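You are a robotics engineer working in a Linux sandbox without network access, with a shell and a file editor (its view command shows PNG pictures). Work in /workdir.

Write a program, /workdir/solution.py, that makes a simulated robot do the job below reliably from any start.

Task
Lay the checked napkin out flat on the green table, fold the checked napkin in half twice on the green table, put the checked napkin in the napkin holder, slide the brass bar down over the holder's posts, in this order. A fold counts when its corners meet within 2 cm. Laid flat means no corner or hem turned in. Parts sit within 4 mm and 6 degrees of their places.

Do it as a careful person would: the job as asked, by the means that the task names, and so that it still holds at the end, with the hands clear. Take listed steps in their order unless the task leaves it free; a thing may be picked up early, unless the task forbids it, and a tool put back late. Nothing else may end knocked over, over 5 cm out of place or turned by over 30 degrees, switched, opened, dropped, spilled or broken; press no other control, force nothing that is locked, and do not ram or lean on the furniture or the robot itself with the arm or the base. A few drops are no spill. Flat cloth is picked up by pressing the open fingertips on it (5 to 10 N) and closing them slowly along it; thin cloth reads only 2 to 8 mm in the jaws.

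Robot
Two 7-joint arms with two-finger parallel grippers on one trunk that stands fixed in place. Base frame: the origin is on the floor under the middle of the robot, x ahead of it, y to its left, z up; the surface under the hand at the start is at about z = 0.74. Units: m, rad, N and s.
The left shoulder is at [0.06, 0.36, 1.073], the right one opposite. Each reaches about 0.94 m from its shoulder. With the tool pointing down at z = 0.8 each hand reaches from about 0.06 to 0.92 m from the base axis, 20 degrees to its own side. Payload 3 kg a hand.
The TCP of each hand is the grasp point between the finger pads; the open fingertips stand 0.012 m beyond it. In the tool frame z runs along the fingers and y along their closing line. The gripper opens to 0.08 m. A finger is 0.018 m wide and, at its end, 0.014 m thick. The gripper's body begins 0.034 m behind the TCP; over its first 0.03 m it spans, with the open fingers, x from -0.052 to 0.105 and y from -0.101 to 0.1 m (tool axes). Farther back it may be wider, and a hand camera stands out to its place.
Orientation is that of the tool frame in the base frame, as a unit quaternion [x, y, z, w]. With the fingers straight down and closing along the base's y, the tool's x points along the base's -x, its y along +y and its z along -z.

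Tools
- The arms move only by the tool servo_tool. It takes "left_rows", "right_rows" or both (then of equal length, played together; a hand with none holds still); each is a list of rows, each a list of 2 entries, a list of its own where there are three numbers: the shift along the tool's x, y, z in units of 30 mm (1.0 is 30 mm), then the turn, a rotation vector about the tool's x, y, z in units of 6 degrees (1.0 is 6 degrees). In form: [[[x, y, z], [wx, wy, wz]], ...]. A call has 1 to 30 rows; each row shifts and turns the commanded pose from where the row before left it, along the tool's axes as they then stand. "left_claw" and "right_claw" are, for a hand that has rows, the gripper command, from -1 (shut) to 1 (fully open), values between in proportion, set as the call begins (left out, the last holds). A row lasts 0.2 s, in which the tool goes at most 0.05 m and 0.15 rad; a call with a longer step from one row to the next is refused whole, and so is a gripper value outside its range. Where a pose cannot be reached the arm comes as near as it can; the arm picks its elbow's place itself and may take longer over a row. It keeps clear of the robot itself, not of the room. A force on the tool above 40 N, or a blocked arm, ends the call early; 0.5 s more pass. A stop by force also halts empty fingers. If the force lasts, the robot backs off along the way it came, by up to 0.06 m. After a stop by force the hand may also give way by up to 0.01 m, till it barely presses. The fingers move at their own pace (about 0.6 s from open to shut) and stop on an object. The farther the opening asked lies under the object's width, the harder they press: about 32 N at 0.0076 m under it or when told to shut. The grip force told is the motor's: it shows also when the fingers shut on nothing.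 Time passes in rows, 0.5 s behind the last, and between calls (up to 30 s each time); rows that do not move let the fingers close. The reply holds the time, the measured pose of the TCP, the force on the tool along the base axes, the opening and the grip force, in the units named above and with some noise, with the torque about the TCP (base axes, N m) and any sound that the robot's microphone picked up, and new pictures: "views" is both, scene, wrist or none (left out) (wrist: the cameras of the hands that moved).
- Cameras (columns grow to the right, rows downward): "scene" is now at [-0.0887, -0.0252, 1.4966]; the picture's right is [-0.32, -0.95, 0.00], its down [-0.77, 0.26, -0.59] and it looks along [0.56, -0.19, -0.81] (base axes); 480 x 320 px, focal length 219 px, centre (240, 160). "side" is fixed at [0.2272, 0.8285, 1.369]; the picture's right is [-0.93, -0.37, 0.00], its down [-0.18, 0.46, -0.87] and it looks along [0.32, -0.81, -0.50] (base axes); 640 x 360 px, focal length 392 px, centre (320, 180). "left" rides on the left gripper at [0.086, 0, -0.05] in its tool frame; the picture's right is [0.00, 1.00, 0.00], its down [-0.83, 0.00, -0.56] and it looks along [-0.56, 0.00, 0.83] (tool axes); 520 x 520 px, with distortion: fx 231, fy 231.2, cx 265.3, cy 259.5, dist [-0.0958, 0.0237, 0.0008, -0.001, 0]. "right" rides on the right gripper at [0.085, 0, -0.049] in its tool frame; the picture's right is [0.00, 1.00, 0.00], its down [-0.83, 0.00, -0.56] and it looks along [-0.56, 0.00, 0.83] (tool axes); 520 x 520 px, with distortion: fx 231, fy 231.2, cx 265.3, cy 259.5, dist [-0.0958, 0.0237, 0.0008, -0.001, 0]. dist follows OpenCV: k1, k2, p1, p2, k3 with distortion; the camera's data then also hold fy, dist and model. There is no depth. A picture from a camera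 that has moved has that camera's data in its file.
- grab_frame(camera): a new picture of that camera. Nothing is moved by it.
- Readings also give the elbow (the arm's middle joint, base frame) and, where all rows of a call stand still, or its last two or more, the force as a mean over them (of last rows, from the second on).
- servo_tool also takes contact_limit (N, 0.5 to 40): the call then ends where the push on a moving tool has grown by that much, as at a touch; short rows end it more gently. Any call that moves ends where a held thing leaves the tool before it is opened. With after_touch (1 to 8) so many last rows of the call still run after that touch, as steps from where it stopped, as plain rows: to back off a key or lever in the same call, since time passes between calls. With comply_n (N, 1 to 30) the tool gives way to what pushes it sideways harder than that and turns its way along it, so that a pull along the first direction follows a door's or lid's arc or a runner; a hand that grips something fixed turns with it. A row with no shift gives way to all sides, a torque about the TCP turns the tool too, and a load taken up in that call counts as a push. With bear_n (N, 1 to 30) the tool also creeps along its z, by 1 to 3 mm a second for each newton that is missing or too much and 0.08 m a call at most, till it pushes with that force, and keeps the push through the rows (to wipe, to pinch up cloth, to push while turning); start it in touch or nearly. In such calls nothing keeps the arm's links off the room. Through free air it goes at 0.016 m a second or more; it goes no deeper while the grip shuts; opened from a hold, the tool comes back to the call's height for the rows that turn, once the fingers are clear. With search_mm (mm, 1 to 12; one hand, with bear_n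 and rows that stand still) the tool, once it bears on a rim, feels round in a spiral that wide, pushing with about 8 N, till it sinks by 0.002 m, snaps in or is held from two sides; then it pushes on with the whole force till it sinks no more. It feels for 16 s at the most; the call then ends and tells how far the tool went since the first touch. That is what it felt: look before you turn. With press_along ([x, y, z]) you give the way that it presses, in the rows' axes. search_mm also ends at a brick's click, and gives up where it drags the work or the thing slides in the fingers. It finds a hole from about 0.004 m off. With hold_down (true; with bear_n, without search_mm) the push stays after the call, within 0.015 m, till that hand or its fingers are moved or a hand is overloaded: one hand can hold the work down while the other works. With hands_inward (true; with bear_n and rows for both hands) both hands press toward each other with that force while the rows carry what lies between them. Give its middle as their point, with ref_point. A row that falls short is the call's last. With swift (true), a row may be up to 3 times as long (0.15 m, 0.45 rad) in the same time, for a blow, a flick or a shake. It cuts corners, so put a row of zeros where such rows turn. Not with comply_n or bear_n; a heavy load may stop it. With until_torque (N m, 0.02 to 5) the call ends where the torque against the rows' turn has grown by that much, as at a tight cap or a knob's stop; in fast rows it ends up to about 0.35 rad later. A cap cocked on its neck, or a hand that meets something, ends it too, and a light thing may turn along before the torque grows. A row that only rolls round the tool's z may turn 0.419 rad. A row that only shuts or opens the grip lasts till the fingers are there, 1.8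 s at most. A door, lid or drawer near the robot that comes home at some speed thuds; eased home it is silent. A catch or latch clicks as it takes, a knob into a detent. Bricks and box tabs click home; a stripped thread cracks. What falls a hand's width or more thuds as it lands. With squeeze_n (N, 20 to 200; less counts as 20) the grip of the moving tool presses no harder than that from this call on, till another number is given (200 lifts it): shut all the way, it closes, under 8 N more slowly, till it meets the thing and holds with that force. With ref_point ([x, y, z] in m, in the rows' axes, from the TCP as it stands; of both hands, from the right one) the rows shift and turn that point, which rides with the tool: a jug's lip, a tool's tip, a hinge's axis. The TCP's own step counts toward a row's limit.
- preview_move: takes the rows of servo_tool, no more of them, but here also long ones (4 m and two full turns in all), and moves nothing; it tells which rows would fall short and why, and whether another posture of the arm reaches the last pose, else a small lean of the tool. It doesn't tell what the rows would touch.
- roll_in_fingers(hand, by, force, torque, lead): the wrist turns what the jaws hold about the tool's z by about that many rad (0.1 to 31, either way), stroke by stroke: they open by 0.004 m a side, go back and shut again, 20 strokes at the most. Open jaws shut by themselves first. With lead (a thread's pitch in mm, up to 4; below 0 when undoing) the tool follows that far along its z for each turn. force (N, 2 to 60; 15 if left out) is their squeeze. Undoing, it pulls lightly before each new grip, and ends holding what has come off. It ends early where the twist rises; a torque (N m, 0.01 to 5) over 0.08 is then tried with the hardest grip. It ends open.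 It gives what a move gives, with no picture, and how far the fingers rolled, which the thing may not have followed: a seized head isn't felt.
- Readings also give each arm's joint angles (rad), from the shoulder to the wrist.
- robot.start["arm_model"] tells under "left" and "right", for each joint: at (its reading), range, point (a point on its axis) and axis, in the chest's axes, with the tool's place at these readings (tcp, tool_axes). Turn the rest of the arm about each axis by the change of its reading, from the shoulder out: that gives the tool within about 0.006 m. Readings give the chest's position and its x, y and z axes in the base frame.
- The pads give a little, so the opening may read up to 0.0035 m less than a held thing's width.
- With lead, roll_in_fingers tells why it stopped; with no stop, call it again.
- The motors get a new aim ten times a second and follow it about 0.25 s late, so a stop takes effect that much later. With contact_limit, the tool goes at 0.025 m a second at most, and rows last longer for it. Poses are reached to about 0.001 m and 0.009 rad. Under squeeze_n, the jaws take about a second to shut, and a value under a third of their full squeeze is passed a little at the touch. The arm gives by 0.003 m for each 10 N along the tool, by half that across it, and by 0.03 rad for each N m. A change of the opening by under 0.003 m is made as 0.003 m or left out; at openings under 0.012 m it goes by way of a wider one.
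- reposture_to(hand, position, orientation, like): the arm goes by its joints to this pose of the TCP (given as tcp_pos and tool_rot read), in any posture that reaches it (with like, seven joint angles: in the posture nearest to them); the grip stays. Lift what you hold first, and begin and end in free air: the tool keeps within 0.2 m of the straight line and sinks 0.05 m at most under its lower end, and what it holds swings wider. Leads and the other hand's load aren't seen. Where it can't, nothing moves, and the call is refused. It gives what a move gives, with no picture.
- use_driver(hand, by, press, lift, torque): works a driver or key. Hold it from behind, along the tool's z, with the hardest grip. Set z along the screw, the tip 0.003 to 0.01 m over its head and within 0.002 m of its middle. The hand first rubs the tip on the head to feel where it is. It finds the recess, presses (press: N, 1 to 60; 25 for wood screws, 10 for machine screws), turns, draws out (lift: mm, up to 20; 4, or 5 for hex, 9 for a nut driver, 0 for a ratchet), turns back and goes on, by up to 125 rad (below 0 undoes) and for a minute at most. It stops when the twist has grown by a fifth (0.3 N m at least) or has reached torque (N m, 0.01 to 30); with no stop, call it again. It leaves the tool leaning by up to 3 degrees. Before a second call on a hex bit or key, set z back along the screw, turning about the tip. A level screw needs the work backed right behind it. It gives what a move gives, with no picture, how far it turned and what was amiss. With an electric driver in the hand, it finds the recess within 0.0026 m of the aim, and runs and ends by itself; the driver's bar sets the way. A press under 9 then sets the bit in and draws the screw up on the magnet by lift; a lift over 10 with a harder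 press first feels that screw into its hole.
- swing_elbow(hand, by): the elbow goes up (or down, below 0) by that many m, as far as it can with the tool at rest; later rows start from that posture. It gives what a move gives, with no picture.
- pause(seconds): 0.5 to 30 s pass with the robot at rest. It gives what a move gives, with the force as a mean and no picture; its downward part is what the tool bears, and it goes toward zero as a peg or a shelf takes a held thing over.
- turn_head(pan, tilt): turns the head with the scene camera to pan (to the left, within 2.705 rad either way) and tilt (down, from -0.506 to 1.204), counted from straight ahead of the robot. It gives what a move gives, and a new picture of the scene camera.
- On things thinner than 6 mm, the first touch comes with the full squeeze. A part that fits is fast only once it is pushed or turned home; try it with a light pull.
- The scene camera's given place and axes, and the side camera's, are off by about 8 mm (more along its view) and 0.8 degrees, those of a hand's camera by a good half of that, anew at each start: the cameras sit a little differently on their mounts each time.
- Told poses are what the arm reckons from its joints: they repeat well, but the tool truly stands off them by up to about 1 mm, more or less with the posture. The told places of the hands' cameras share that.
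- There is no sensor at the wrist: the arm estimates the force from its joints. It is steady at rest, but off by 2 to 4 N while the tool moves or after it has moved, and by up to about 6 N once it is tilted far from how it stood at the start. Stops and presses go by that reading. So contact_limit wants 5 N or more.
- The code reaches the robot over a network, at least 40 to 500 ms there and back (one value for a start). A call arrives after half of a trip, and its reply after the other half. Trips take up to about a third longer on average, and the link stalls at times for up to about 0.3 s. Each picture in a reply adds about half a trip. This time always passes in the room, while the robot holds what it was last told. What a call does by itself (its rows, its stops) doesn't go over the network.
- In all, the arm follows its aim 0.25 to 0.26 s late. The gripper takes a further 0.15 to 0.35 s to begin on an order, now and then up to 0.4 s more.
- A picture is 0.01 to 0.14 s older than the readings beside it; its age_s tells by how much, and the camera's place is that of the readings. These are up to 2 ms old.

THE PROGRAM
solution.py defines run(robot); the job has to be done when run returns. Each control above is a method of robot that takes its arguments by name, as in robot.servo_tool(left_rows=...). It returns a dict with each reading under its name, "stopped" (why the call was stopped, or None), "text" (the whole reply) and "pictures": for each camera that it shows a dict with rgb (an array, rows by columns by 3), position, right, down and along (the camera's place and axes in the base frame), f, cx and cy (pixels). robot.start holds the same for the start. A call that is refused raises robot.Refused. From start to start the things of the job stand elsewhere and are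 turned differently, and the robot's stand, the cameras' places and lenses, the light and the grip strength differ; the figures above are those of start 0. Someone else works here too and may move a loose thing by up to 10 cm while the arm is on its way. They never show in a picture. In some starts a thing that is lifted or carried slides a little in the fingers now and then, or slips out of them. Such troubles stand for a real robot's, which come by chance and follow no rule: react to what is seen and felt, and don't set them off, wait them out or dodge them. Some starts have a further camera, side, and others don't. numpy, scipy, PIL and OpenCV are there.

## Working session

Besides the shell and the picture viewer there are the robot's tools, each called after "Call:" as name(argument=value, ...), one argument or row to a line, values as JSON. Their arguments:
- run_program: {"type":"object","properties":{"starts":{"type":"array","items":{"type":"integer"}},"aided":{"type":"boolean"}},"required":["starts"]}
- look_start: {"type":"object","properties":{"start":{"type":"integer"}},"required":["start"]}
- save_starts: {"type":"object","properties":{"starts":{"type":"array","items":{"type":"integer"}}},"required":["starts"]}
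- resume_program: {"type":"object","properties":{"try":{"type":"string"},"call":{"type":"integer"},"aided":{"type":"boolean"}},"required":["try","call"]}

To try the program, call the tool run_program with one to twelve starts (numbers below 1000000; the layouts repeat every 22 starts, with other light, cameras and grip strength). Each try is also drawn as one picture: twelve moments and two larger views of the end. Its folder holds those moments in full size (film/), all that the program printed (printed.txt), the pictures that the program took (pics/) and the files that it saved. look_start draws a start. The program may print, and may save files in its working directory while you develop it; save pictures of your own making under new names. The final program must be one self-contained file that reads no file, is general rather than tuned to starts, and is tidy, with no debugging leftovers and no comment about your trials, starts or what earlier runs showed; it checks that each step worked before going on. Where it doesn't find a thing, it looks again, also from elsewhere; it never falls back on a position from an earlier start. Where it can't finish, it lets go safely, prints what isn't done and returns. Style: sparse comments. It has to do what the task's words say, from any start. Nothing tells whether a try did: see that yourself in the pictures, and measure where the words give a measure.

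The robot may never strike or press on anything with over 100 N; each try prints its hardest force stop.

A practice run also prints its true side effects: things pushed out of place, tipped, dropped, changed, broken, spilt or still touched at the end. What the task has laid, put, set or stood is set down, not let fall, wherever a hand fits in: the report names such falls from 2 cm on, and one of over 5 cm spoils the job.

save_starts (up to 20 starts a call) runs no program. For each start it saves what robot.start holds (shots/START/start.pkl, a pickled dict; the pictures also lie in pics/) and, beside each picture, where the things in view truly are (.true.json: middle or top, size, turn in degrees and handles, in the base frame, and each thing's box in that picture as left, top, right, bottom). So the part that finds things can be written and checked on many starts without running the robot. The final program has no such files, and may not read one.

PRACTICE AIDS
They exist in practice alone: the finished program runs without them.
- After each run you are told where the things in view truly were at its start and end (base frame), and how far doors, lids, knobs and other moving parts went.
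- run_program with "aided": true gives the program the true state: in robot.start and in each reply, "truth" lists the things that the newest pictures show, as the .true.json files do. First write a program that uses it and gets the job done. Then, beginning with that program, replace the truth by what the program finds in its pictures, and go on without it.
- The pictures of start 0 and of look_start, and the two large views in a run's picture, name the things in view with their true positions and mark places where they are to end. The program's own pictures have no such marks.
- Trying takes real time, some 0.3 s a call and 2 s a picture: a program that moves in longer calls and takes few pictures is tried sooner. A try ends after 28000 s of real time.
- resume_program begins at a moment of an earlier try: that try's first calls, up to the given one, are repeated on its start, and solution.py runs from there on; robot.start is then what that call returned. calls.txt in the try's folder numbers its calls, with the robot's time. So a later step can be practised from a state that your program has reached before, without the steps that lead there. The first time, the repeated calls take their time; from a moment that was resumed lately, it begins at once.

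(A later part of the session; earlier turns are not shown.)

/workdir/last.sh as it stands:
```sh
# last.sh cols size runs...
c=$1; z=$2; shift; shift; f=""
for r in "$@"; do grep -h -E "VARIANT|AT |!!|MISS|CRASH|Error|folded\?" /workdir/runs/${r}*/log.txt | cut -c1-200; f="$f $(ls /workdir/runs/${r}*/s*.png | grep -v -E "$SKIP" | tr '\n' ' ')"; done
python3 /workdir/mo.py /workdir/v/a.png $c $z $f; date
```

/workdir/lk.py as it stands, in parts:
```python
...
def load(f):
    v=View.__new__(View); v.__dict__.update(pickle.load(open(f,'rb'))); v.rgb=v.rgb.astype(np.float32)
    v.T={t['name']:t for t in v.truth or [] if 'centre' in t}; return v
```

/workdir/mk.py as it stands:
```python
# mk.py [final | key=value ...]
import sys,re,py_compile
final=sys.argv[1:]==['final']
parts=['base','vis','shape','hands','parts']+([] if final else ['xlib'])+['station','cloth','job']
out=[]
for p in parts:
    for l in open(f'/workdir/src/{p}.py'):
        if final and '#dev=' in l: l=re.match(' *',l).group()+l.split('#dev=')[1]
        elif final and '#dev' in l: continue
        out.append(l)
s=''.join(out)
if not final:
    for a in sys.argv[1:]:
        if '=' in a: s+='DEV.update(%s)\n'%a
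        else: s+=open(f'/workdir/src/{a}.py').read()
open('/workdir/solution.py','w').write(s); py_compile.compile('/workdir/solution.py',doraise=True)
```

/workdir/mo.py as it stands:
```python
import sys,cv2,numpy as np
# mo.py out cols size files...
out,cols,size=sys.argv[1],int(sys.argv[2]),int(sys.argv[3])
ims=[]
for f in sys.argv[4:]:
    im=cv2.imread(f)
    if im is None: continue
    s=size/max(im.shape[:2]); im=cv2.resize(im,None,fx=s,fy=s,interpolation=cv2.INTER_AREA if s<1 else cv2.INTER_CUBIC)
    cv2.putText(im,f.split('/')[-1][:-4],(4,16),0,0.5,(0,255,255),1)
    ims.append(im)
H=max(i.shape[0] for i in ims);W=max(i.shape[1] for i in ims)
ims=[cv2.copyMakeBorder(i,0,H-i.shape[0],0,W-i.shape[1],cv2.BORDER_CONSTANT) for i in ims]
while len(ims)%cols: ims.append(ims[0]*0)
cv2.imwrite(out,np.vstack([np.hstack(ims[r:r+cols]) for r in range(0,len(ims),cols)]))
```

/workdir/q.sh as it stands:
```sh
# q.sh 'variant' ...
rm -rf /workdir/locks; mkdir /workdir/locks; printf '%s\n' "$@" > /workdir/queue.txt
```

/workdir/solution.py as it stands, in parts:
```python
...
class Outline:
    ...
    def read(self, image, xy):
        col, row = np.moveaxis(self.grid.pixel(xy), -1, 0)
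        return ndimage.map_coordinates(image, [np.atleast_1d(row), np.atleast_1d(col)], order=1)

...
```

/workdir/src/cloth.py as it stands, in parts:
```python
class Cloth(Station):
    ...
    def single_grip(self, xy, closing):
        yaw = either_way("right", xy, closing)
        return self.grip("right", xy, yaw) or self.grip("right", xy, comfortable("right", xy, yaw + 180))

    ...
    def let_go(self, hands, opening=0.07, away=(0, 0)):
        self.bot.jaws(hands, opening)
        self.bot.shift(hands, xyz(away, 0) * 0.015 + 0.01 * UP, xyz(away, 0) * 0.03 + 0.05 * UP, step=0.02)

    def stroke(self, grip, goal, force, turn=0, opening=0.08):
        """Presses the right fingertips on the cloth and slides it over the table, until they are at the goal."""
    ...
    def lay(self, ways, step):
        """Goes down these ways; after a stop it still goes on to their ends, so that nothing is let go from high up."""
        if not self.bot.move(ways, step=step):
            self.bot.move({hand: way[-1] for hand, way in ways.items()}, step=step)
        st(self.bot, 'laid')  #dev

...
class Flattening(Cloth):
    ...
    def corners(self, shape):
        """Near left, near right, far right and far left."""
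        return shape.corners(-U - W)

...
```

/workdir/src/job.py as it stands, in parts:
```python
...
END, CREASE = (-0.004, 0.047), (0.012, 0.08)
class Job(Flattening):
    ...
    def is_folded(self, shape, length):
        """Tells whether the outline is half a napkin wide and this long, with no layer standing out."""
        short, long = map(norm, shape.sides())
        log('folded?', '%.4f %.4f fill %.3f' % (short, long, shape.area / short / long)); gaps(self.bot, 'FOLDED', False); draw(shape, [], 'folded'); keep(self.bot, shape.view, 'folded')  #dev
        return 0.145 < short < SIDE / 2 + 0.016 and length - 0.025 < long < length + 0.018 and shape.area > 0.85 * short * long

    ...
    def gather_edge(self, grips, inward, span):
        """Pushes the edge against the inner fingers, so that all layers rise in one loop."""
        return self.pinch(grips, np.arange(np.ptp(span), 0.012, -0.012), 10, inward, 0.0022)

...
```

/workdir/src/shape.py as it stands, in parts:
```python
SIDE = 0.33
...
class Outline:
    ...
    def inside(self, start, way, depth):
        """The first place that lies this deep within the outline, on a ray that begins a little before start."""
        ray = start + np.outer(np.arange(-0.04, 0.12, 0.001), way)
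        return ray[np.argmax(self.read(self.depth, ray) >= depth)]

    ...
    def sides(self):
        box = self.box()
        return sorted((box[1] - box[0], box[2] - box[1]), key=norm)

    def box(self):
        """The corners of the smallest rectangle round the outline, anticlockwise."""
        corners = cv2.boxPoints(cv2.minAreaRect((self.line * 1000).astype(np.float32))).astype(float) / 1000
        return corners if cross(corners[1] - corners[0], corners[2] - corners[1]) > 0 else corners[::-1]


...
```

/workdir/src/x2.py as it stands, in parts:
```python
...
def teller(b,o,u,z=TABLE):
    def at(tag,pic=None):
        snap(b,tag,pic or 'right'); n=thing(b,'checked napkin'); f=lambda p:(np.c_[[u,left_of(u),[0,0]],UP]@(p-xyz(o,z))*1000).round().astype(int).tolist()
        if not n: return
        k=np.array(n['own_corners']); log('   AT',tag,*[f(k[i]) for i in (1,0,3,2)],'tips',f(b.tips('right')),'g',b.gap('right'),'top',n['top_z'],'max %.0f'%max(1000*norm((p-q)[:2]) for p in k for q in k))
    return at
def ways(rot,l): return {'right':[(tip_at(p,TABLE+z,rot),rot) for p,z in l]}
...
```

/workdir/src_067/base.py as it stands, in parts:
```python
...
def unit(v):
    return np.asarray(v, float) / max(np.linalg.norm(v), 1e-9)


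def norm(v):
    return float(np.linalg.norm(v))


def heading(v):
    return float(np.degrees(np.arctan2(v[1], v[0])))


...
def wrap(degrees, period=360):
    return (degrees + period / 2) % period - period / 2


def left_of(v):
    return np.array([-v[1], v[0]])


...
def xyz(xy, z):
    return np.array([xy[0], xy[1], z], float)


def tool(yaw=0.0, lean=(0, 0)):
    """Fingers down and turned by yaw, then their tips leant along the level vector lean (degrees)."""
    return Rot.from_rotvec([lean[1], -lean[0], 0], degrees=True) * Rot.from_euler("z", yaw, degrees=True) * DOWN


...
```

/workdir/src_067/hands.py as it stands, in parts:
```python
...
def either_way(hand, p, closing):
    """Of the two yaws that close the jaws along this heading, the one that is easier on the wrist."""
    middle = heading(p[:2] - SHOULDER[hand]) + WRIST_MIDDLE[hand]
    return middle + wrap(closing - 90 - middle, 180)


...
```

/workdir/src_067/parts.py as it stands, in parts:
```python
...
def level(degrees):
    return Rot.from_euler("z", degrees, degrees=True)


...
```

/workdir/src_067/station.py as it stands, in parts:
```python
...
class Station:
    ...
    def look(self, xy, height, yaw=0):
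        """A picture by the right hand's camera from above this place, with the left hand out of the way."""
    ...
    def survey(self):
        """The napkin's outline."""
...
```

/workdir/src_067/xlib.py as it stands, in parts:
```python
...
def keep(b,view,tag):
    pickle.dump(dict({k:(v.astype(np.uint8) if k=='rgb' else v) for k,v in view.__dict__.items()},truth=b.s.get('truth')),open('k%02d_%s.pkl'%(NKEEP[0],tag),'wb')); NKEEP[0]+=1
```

Call:
resume_program(
  try="068_start2",
  call=298,
  aided=true,
)

```text
start 2: the program ran to its end; ended at 719 s after 59 calls; force stops 0; side effects: none; picture: runs/082_start2/film.png
truly, at the start (base frame, m): checked napkin middle [0.547, -0.731, 0.76], its own corners [[0.65, -0.701, 0.741], [0.567, -0.777, 0.741], [0.573, -0.781, 0.778], [0.492, -0.62, 0.741]], 26% lying open; green table top [0.596, -0.3, 0.74], turned -90.0 degrees; napkin holder top [0.442, -0.02, 0.756], turned -90.0 degrees; brass bar middle [0.277, -0.02, 0.757], turned -90.0 degrees; napkin holder middle [0.442, -0.02, 0.784], turned -90.0 degrees; slim maple board middle [0.405, -0.02, 0.745], turned -90.0 degrees
truly, at the end (base frame, m): checked napkin middle [0.459, -0.022, 0.761], its own corners [[0.391, 0.056, 0.757], [0.398, 0.044, 0.756], [0.397, 0.058, 0.776], [0.382, 0.042, 0.78]], 25% lying open; green table top [0.596, -0.3, 0.74], turned -90.0 degrees; napkin holder top [0.442, -0.02, 0.756], turned -90.0 degrees; brass bar middle [0.277, -0.02, 0.757], turned -90.0 degrees; napkin holder middle [0.442, -0.02, 0.784], turned -90.0 degrees; slim maple board middle [0.405, -0.02, 0.745], turned -90.0 degrees
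```

Call:
resume_program(
  try="068_start2",
  call=298,
  aided=true,
)

```text
start 2: the program ran to its end; ended at 711 s after 52 calls; force stops 0; side effects: none; picture: runs/083_start2/film.png
truly, at the start (base frame, m): checked napkin middle [0.547, -0.731, 0.76], its own corners [[0.65, -0.701, 0.741], [0.567, -0.777, 0.741], [0.573, -0.781, 0.778], [0.492, -0.62, 0.741]], 26% lying open; green table top [0.596, -0.3, 0.74], turned -90.0 degrees; napkin holder top [0.442, -0.02, 0.756], turned -90.0 degrees; brass bar middle [0.277, -0.02, 0.757], turned -90.0 degrees; napkin holder middle [0.442, -0.02, 0.784], turned -90.0 degrees; slim maple board middle [0.405, -0.02, 0.745], turned -90.0 degrees
truly, at the end (base frame, m): checked napkin middle [0.453, -0.006, 0.764], its own corners [[0.405, 0.036, 0.757], [0.409, 0.04, 0.76], [0.399, 0.056, 0.803], [0.38, 0.041, 0.793]], 24% lying open; green table top [0.596, -0.3, 0.74], turned -90.0 degrees; napkin holder top [0.442, -0.02, 0.756], turned -90.0 degrees; brass bar middle [0.277, -0.02, 0.757], turned -90.0 degrees; napkin holder middle [0.442, -0.02, 0.784], turned -90.0 degrees; slim maple board middle [0.405, -0.02, 0.745], turned -90.0 degrees
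```

Call:
resume_program(
  try="068_start2",
  call=298,
  aided=true,
)

```text
start 2: the program ran to its end; ended at 708 s after 44 calls; force stops 0; side effects: none; picture: runs/084_start2/film.png
truly, at the start (base frame, m): checked napkin middle [0.547, -0.731, 0.76], its own corners [[0.65, -0.701, 0.741], [0.567, -0.777, 0.741], [0.573, -0.781, 0.778], [0.492, -0.62, 0.741]], 26% lying open; green table top [0.596, -0.3, 0.74], turned -90.0 degrees; napkin holder top [0.442, -0.02, 0.756], turned -90.0 degrees; brass bar middle [0.277, -0.02, 0.757], turned -90.0 degrees; napkin holder middle [0.442, -0.02, 0.784], turned -90.0 degrees; slim maple board middle [0.405, -0.02, 0.745], turned -90.0 degrees
truly, at the end (base frame, m): checked napkin middle [0.444, 0.0, 0.767], its own corners [[0.474, 0.018, 0.758], [0.429, -0.016, 0.757], [0.506, -0.012, 0.767], [0.487, -0.005, 0.757]], 21% lying open; green table top [0.596, -0.3, 0.74], turned -90.0 degrees; napkin holder top [0.442, -0.02, 0.756], turned -90.0 degrees; brass bar middle [0.277, -0.02, 0.757], turned -90.0 degrees; napkin holder middle [0.442, -0.02, 0.784], turned -90.0 degrees; slim maple board middle [0.405, -0.02, 0.745], turned -90.0 degrees
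```

```bash
cd /workdir; SKIP="start|lift" sh last.sh 7 240 082 083 084
```

```text
=== VARIANT put(j,irons=((0,-1,6),(.055,1,6)))
   AT start [162, -79, 1] [171, -77, 1] [168, -74, 10] [166, -73, 10] tips [-5, 49, 297] g 0.0801 top 0.756 max 9
   AT lift [188, -81, 1] [197, -79, 1] [193, -76, 11] [185, -74, 14] tips [94, 0, 28] g 0.0035 top 0.8 max 13
   AT hang [72, -57, 64] [77, -72, 69] [91, -62, 83] [97, -72, 102] tips [71, 0, 203] g 0.0035 top 0.991 max 29
   AT laid [45, -57, 1] [37, -69, 1] [60, -62, 9] [45, -71, 12] tips [-60, 1, 14] g 0.0035 top 0.802 max 24
   AT open [45, -57, 1] [38, -68, 1] [62, -59, 7] [47, -69, 9] tips [-60, 1, 14] g 0.0497 top 0.788 max 26
   AT free [45, -57, 1] [38, -68, 1] [62, -59, 7] [47, -69, 9] tips [-59, 1, 74] g 0.0497 top 0.785 max 26
   AT iron [40, -61, 1] [41, -75, 1] [41, -60, 26] [21, -73, 10] tips [-38, 0, 51] g 0.0801 top 0.783 max 24
   AT iron [43, -63, 0] [50, -75, 1] [59, -61, 24] [44, -77, 20] tips [-17, 0, 51] g 0.0794 top 0.78 max 22
folded? 0.2150 0.2182 fill 0.906
   AT end [43, -63, 0] [50, -75, 1] [59, -61, 24] [44, -77, 20] tips [-66, 0, 281] g 0.0794 top 0.78 max 22
=== VARIANT put(j,span=END,irons=((0,-1,6),(.055,1,6)))
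   AT start [163, -79, 1] [172, -77, 1] [168, -74, 10] [166, -73, 10] tips [-5, 48, 296] g 0.0801 top 0.756 max 9
   AT lift [176, -77, 1] [186, -75, 1] [181, -72, 10] [174, -74, 7] tips [65, 0, 29] g 0.0024 top 0.79 max 12
   AT hang [44, -53, 44] [44, -54, 54] [91, -71, 66] [96, -90, 102] tips [70, 0, 203] g 0.0024 top 0.979 max 64
   AT laid [41, -56, 1] [38, -53, 0] [73, -72, 28] [46, -84, 40] tips [-59, 0, 14] g 0.0024 top 0.796 max 40
   AT open [41, -56, 1] [38, -53, 1] [75, -70, 28] [46, -82, 43] tips [-59, 0, 14] g 0.0497 top 0.799 max 41
   AT free [41, -56, 1] [38, -53, 1] [75, -70, 28] [46, -82, 43] tips [-59, 0, 74] g 0.0497 top 0.799 max 41
   AT iron [36, -56, 2] [38, -54, 1] [49, -62, 39] [22, -81, 31] tips [-38, -1, 52] g 0.0798 top 0.795 max 33
   AT iron [32, -59, 4] [36, -55, 1] [61, -60, 38] [42, -75, 47] tips [-17, 1, 51] g 0.0798 top 0.803 max 29
folded? 0.2130 0.2295 fill 0.837
   AT end [32, -59, 4] [36, -55, 1] [61, -60, 37] [42, -75, 47] tips [-66, -1, 281] g 0.0798 top 0.803 max 29
=== VARIANT put(j,span=END,edge="near",x_end=.045,irons=((0,-1,6),))
   AT start [13, 84, 1] [4, 82, 1] [7, 79, 10] [9, 78, 10] tips [174, -51, 296] g 0.0801 top 0.756 max 9
   AT lift [19, 83, 2] [26, 57, 9] [23, 59, 24] [47, 77, 55] tips [65, 0, 30] g 0.0038 top 0.801 max 30
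   AT hang [53, 62, 17] [28, 35, 178] [25, 54, 196] [59, 81, 225] tips [69, 0, 203] g 0.0038 top 0.991 max 55
   !! 20 servo_tool 676.5 right hand out of reach, approached as far as the arm can: row 17 (row 17: joint 1, 7 at its end (1 is at the shoulder); short by 0.002 m and 0.14 rad)
   !! 21 servo_tool 677.5 right hand out of reach, approached as far as the arm can: row 1 (row 1: joint 1, 7 at its end (1 is at the shoulder); short by 0.013 m and 0.035 rad)
   AT laid [15, -3, 1] [27, -17, 115] [-7, -15, 126] [-19, 15, 167] tips [40, 2, 144] g 0.0035 top 0.932 max 56
   AT open [15, -3, 2] [-28, -47, 6] [-39, -20, 0] [-40, -45, 14] tips [40, 2, 143] g 0.0497 top 0.816 max 69
   AT free [15, -3, 2] [-28, -47, 6] [-39, -20, 0] [-40, -45, 14] tips [39, 3, 203] g 0.0497 top 0.816 max 69
   AT iron [12, -3, 1] [-33, -37, 2] [-46, -14, 1] [-65, -7, 11] tips [-39, 0, 52] g 0.0798 top 0.802 max 77
folded? 0.2040 0.2237 fill 0.806
   AT end [12, -3, 1] [-33, -37, 2] [-46, -14, 1] [-65, -7, 11] tips [-66, 0, 281] g 0.0798 top 0.802 max 77
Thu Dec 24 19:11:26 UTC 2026Traceback (most recent call last):
  File "/workdir/mo.py", line 11, in <module>
    H=max(i.shape[0] for i in ims);W=max(i.shape[1] for i in ims)
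ValueError: max() iterable argument is empty
```

View /workdir/v/a.png

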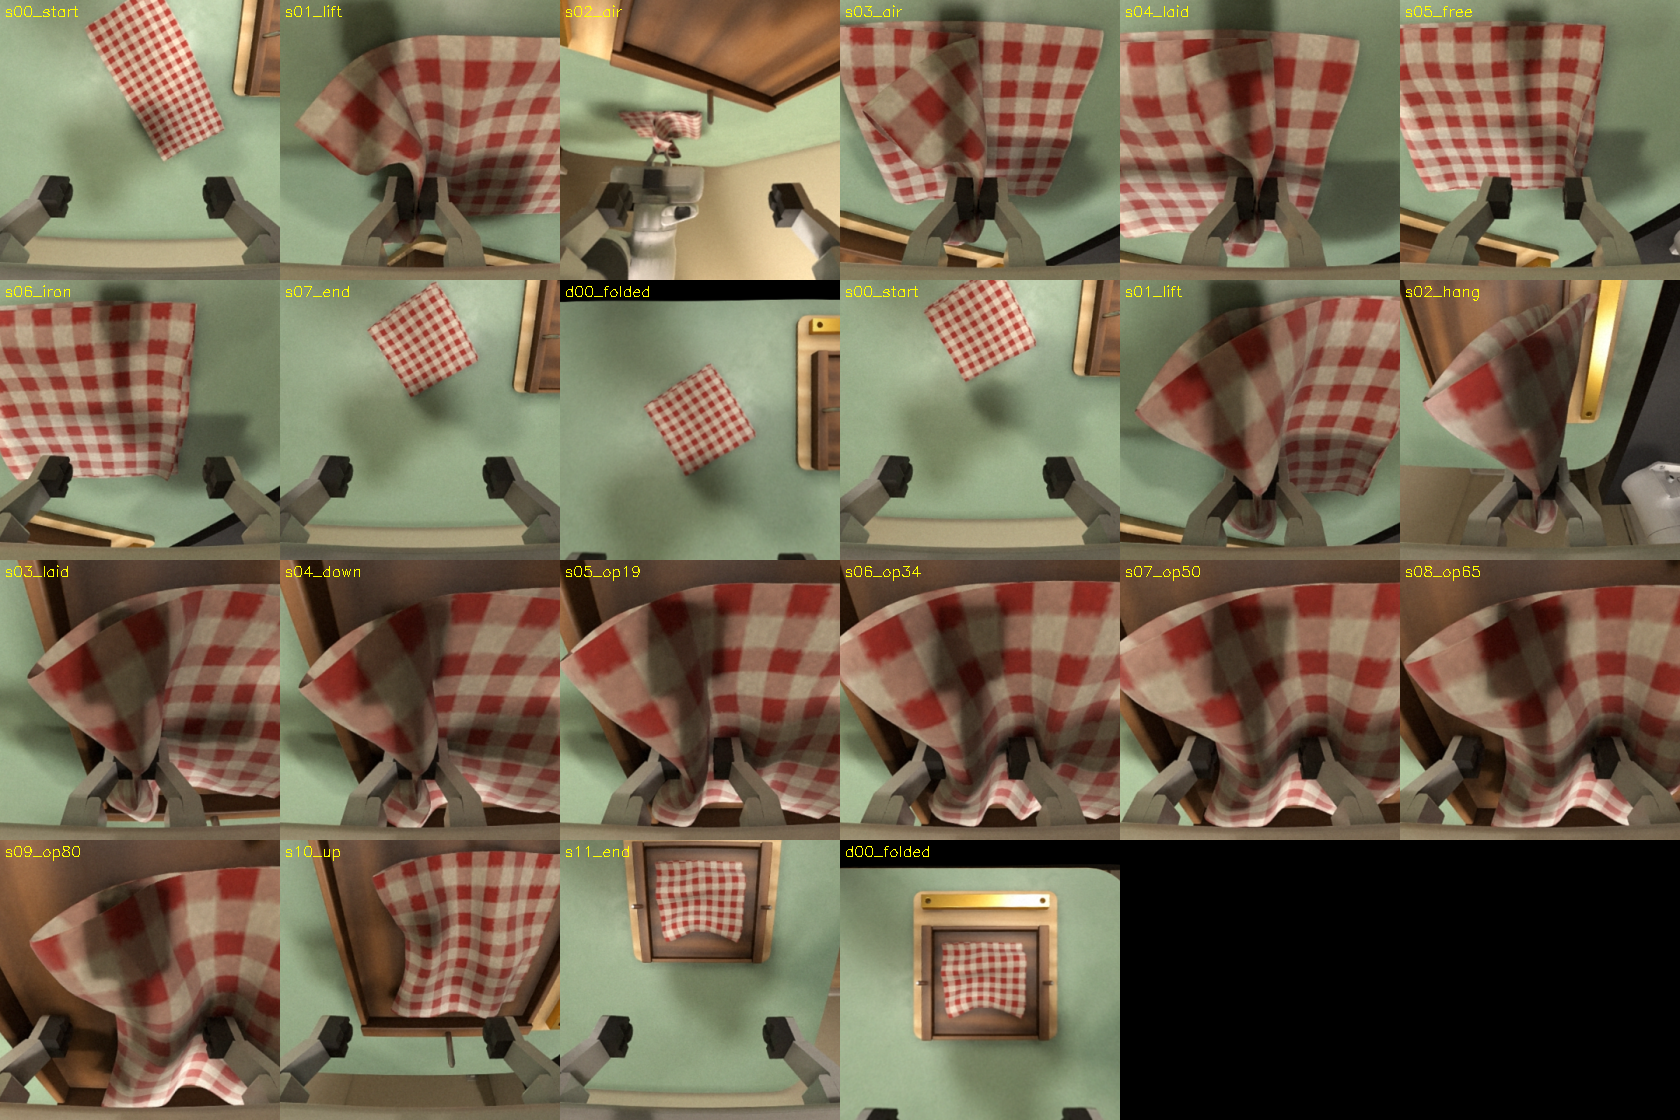

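```bash
cd /workdir; sed -i 's/grep -v -E "$SKIP"/grep -v -E "_($SKIP).png"/' last.sh; SKIP="start|lift" sh last.sh 7 230 082 083 >/dev/null
```

```text
(no output)
```

View /workdir/v/a.png

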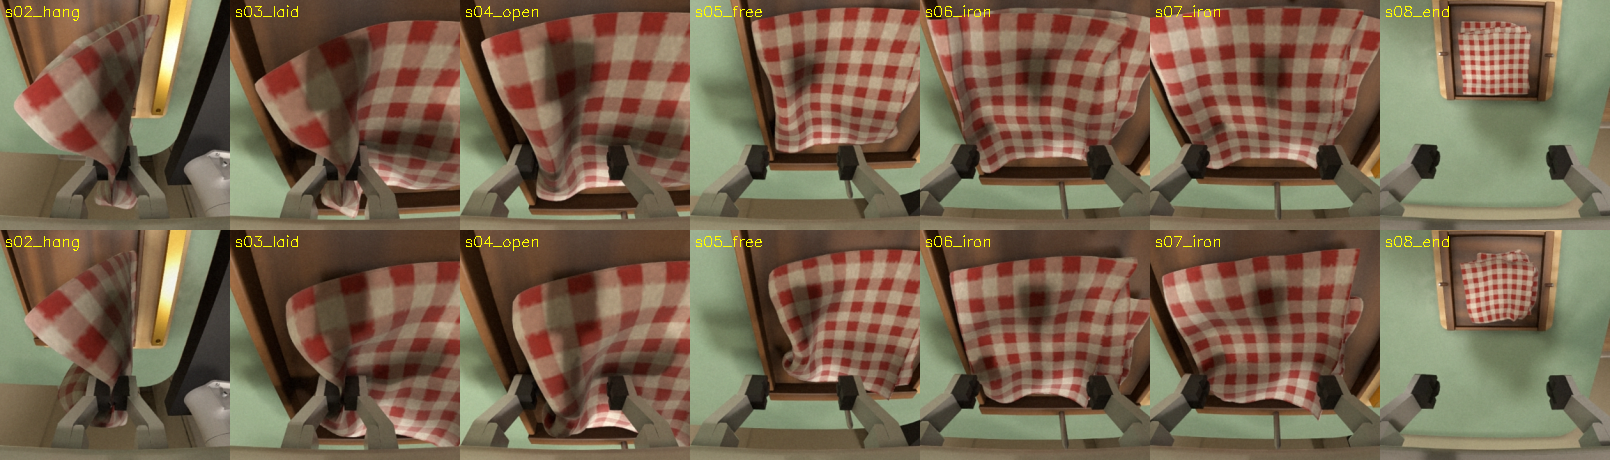

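```bash
cd /workdir; python3 - <<'E'
import json,glob
for s in range(0,22):
    t=json.load(open(f'shots/{s}/pics/000_scene.true.json'))['things']
    print(s,[(x['name'][:6],x.get('centre') or x.get('top'),x.get('size'),x.get('yaw')) for x in t if x['name'] in('green table',)],[x.get('centre') for x in t if x['name']=='napkin holder' and 'centre' in x]) if s in (0,1,2,5,9,13,17,21) else 0
print([x for x in t if x['name']=='green table'])
E
ls runs/079_start2/pics | head -24 | tr '\n' ' '; python3 mo.py v/a.png 2 640 runs/079_start2/film/$(ls runs/079_start2/film | head -1) $(ls runs/079_start2/pics/*right.png | sed -n '10,12p')
```

```text
0 [('green ', [0.646, -0.3, 0.74], [1.16, 0.762], -90.0)] [[0.492, -0.02, 0.784]]
1 [('green ', [0.596, -0.35, 0.74], [1.16, 0.762], -90.0)] [[0.442, -0.07, 0.784]]
2 [('green ', [0.596, -0.3, 0.74], [1.16, 0.762], -90.0)] [[0.442, -0.02, 0.784]]
5 [('green ', [0.596, -0.35, 0.74], [1.16, 0.762], -90.0)] [[0.442, -0.07, 0.784]]
9 [('green ', [0.596, -0.35, 0.74], [1.16, 0.762], -90.0)] [[0.442, -0.07, 0.784]]
13 [('green ', [0.596, -0.3, 0.74], [1.16, 0.762], -90.0)] [[0.442, -0.02, 0.784]]
17 [('green ', [0.646, -0.3, 0.74], [1.16, 0.762], -90.0)] [[0.492, -0.02, 0.784]]
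21 [('green ', [0.596, -0.3, 0.74], [1.16, 0.762], -90.0)] [[0.442, -0.02, 0.784]]
[{'name': 'green table', 'top': [0.596, -0.3, 0.74], 'size': [1.16, 0.762], 'yaw': -90.0}]
000_left.json 000_left.png 000_right.json 000_right.png 000_scene.json 000_scene.png 000_side.json 000_side.png 004_right.json 004_right.png 006_right.json 006_right.png 009_right.json 009_right.png 013_right.json 013_right.png 016_right.json 016_right.png 018_right.json 018_right.png 021_right.json 021_right.png 023_right.json 023_right.png 
```

View /workdir/v/a.png

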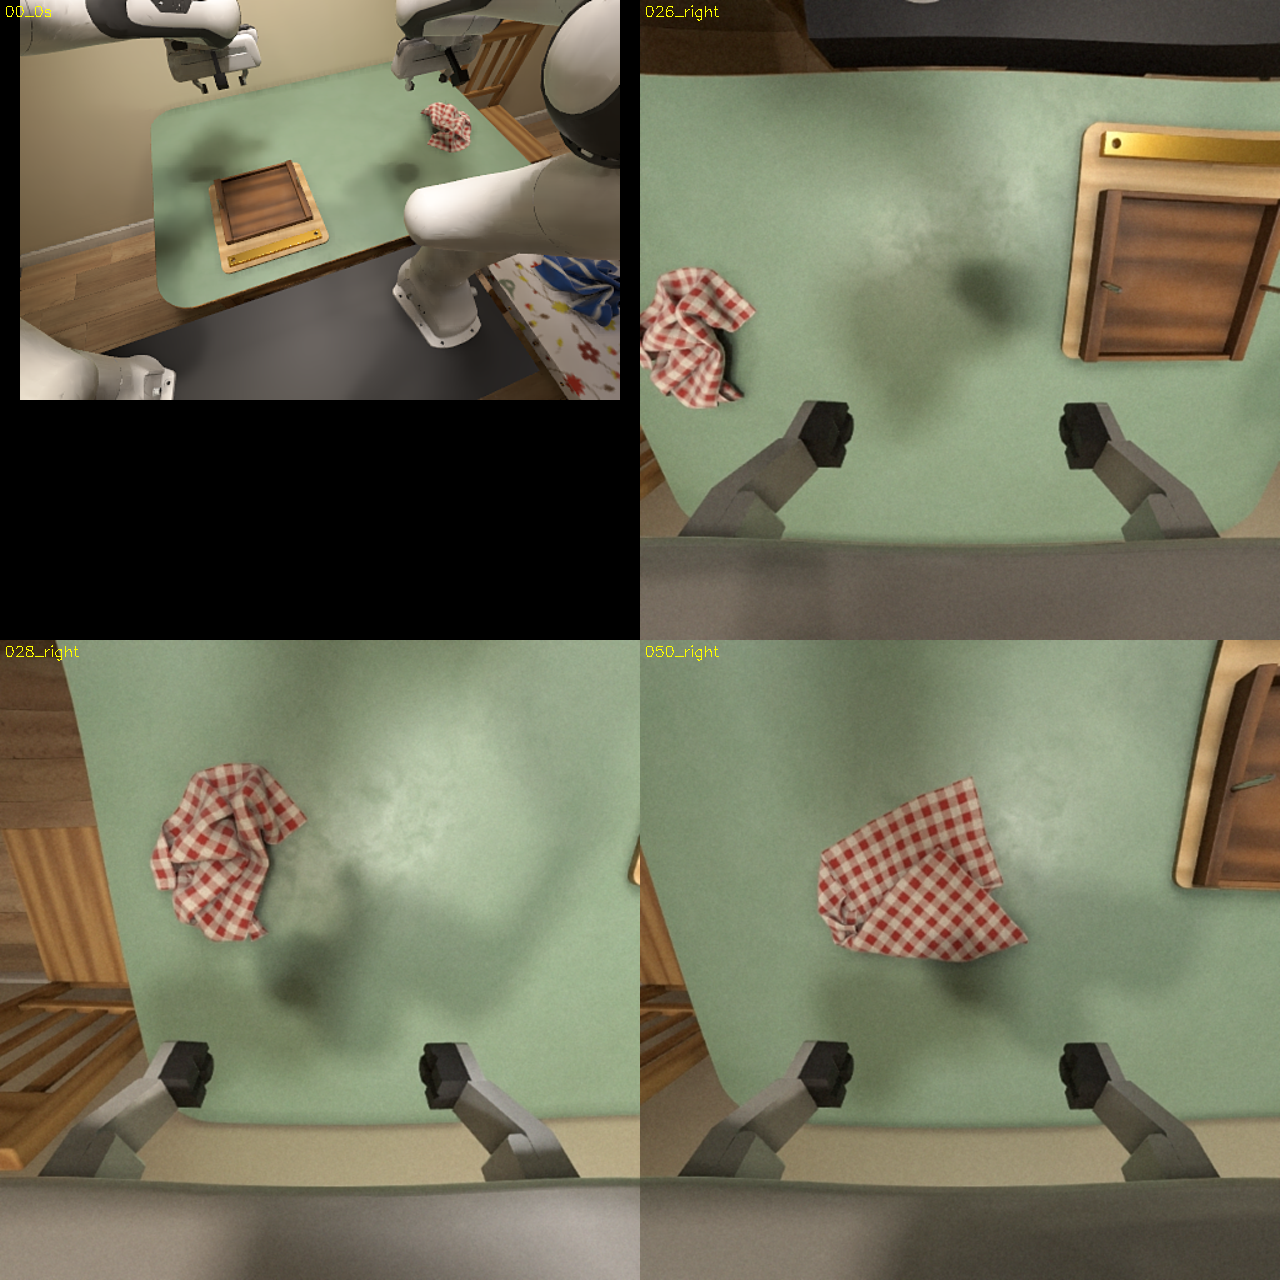

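```bash
cd /workdir; cat > t16.py <<'E'
import os,pickle,glob,numpy as np
os.chdir('/tmp'); G={}; exec(open('/workdir/solution.py').read(),G); globals().update(G)
ims=[]
for s in (0,1,2,3,4,5,6,7):
    st_=pickle.load(open(f'/workdir/shots/{s}/start.pkl','rb')); P=st_['pictures']
    im=cv2.resize(P['scene']['rgb'],(480,320)); r=cv2.resize(P['right']['rgb'],(320,320)); ims.append(np.hstack([im,r]))
cv2.imwrite('/workdir/v/a.png',np.vstack([np.hstack(ims[i:i+2]) for i in range(0,8,2)])[:,:,::-1])
E
python3 t16.py
```

```text
(no output)
```

View /workdir/v/a.png

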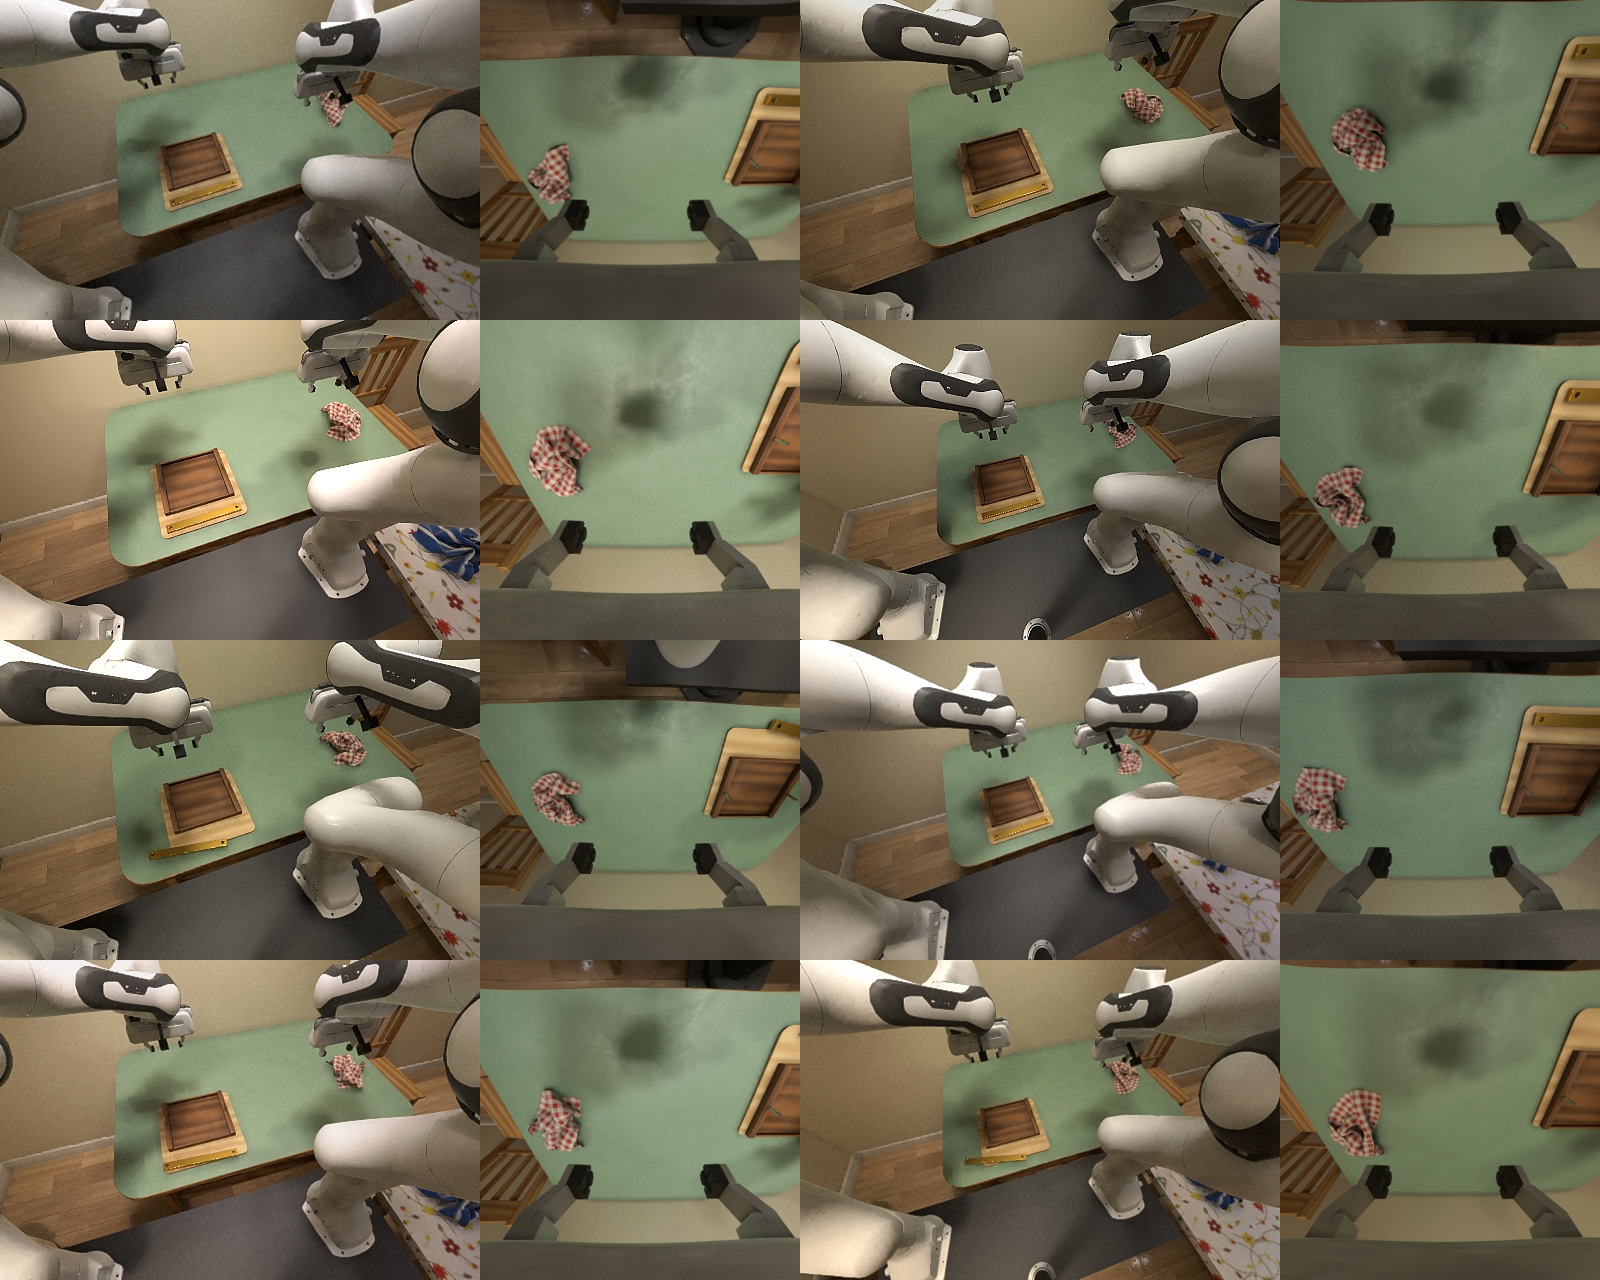

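```bash
cd /workdir; cat >> src/x2.py <<'E'
def room(j):
    for xy in ((.25,-.72),(.1,-.75)):
        v=j.look(np.array(xy),.36); keep(j.bot,v,'room')
def slide(j,sh,goal,turn,off=(0,0)):
    c=sh.box().mean(0); off=np.array(off,float); xy=c+level(-turn).apply(xyz(off,0))[:2]
    yaw=either_way('right',(xy+goal+off)/2,-turn/2)-turn/2
    j.stroke((xy,tool(yaw)),goal+off,10,turn*1.06); j.napkin=goal
def fold2(j,span=END,F=10,over=0,lift=.05):
    b=j.bot; sh=j.survey(); c=sh.corners([-1,1]); u=left_of(unit(c[1]-c[0])); edge=[sh.inside(p,u,0) for p in (c[0]+.016*unit(c[1]-c[0]),c[1]-.016*unit(c[1]-c[0]))]
    e=sh.inside(np.mean(edge,0),u,0); at=teller(b,e,u); at('start')
    g={'right':j.single_grip(e+np.mean(span)*u,heading(u))}; rot=g['right'][1]
    if not j.gather_edge(g,u,span): return
    chord=np.mean([sh.inside(p+SIDE*u,-u,0)-p for p in edge],0); a,half,held=unit(chord),norm(chord)/2,span[1]
    top,end=half-held-.015,2*half-held+over
    j.lay(ways(rot,[(e+s*a,z) for s,z in ((held+.045,.05),(half-.02,top),(half+.02,top),(end-.035,lift),(end,.012))]),.02); j.napkin=e+.75*chord
    j.let_go(['right'],.03); at('free')
def toedge(j):
    room(j); sh=j.survey(); slide(j,sh,np.array([.53,-.7]),wrap(-heading(sh.sides()[1]),180)); fold2(j); sh=j.survey(); j.is_folded(sh,SIDE/2)
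    slide(j,sh,np.array([.2+.05,-.7]),wrap(-heading(sh.sides()[1]),90),(.025,-.04)); j.is_folded(j.survey(),SIDE/2); keep(j.bot,j.look(np.array([.2,-.72]),.25),'edge')
E
python3 mk.py x2 guard; sh q.sh 'toedge(j)'
```

```text
(no output)
```

Call:
resume_program(
  try="056_start2",
  call=268,
  aided=true,
)

```text
start 2: the program ran to its end; ended at 681 s after 52 calls; force stops 0; side effects: none; picture: runs/085_start2/film.png
truly, at the start (base frame, m): checked napkin middle [0.547, -0.731, 0.76], its own corners [[0.65, -0.701, 0.741], [0.567, -0.777, 0.741], [0.573, -0.781, 0.778], [0.492, -0.62, 0.741]], 26% lying open; green table top [0.596, -0.3, 0.74], turned -90.0 degrees; napkin holder top [0.442, -0.02, 0.756], turned -90.0 degrees; brass bar middle [0.277, -0.02, 0.757], turned -90.0 degrees; napkin holder middle [0.442, -0.02, 0.784], turned -90.0 degrees; slim maple board middle [0.405, -0.02, 0.745], turned -90.0 degrees
truly, at the end (base frame, m): checked napkin middle [0.252, -0.703, 0.746], its own corners [[0.292, -0.695, 0.785], [0.251, -0.685, 0.764], [0.336, -0.625, 0.741], [0.331, -0.624, 0.752]], 25% lying open; green table top [0.596, -0.3, 0.74], turned -90.0 degrees; napkin holder top [0.442, -0.02, 0.756], turned -90.0 degrees; brass bar middle [0.277, -0.02, 0.757], turned -90.0 degrees; dish cloth middle [-0.087, -0.731, 0.767], its own corners [[-0.096, -0.663, 0.751], [-0.172, -0.762, 0.754], [-0.078, -0.843, 0.751], [-0.001, -0.631, 0.751]], 34% lying open; saucepan middle [-0.05, -1.04, 0.799], turned -90.0 degrees; napkin holder middle [0.442, -0.02, 0.784], turned -90.0 degrees
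```

```bash
cd /workdir; grep -h -E "VARIANT|AT |!!|MISS|CRASH|Error|folded\?|GAPS|stroked|touch" runs/085*/log.txt | cut -c1-200; python3 mo.py v/a.png 4 420 runs/085*/pics/*_right.png; ls runs/085*/pics/*png
```

```text
=== VARIANT toedge(j)
touch4 [0.] t604 | r [ 0.534 -0.322  0.754] Fz9.7 g0.0798 0.5
stroked t614 | r [ 0.53  -0.702  0.754] Fz9.7 g0.0798 0.0
   AT start [13, 81, 1] [4, 79, 1] [322, 92, 12] [327, 91, 1] tips [234, 5, 297] g 0.0798 top 0.754 max 323
touch4 [-23.] t632 | r [ 0.383 -0.698  0.753] Fz10.4 g0.0508 0.1
   AT free [244, 27, 25] [264, 47, 18] [323, 91, 12] [328, 90, 1] tips [287, 1, 61] g 0.0297 top 0.784 max 105
folded? 0.1690 0.1714 fill 0.976
   GAPS FOLDED max 105 10[-28, 7, 7] 20[77, -3, -17] 21[105, -10, -24] 30[73, -6, -6] 31[101, -13, -13] 32[-4, -3, 11] top 0.784 at [0.609, -0.698]
touch2 [1.] t663 | r [ 0.637 -0.737  0.754] Fz9.0 g0.0798 0.9
stroked t673 | r [ 0.275 -0.741  0.754] Fz8.1 g0.0794 0.1
folded? 0.1939 0.1987 fill 0.823
   GAPS FOLDED max 104 10[-31, -29, -21] 20[73, -39, -44] 21[104, -9, -23] 30[69, -42, -33] 31[100, -13, -12] 32[-4, -3, 11] top 0.785 at [0.252, -0.703]
runs/085_start2/pics/317_right.png
runs/085_start2/pics/319_right.png
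runs/085_start2/pics/321_right.png
runs/085_start2/pics/335_right.png
runs/085_start2/pics/336_right.png
runs/085_start2/pics/354_right.png
runs/085_start2/pics/356_right.png
runs/085_start2/pics/367_right.png
runs/085_start2/pics/370_right.png
```

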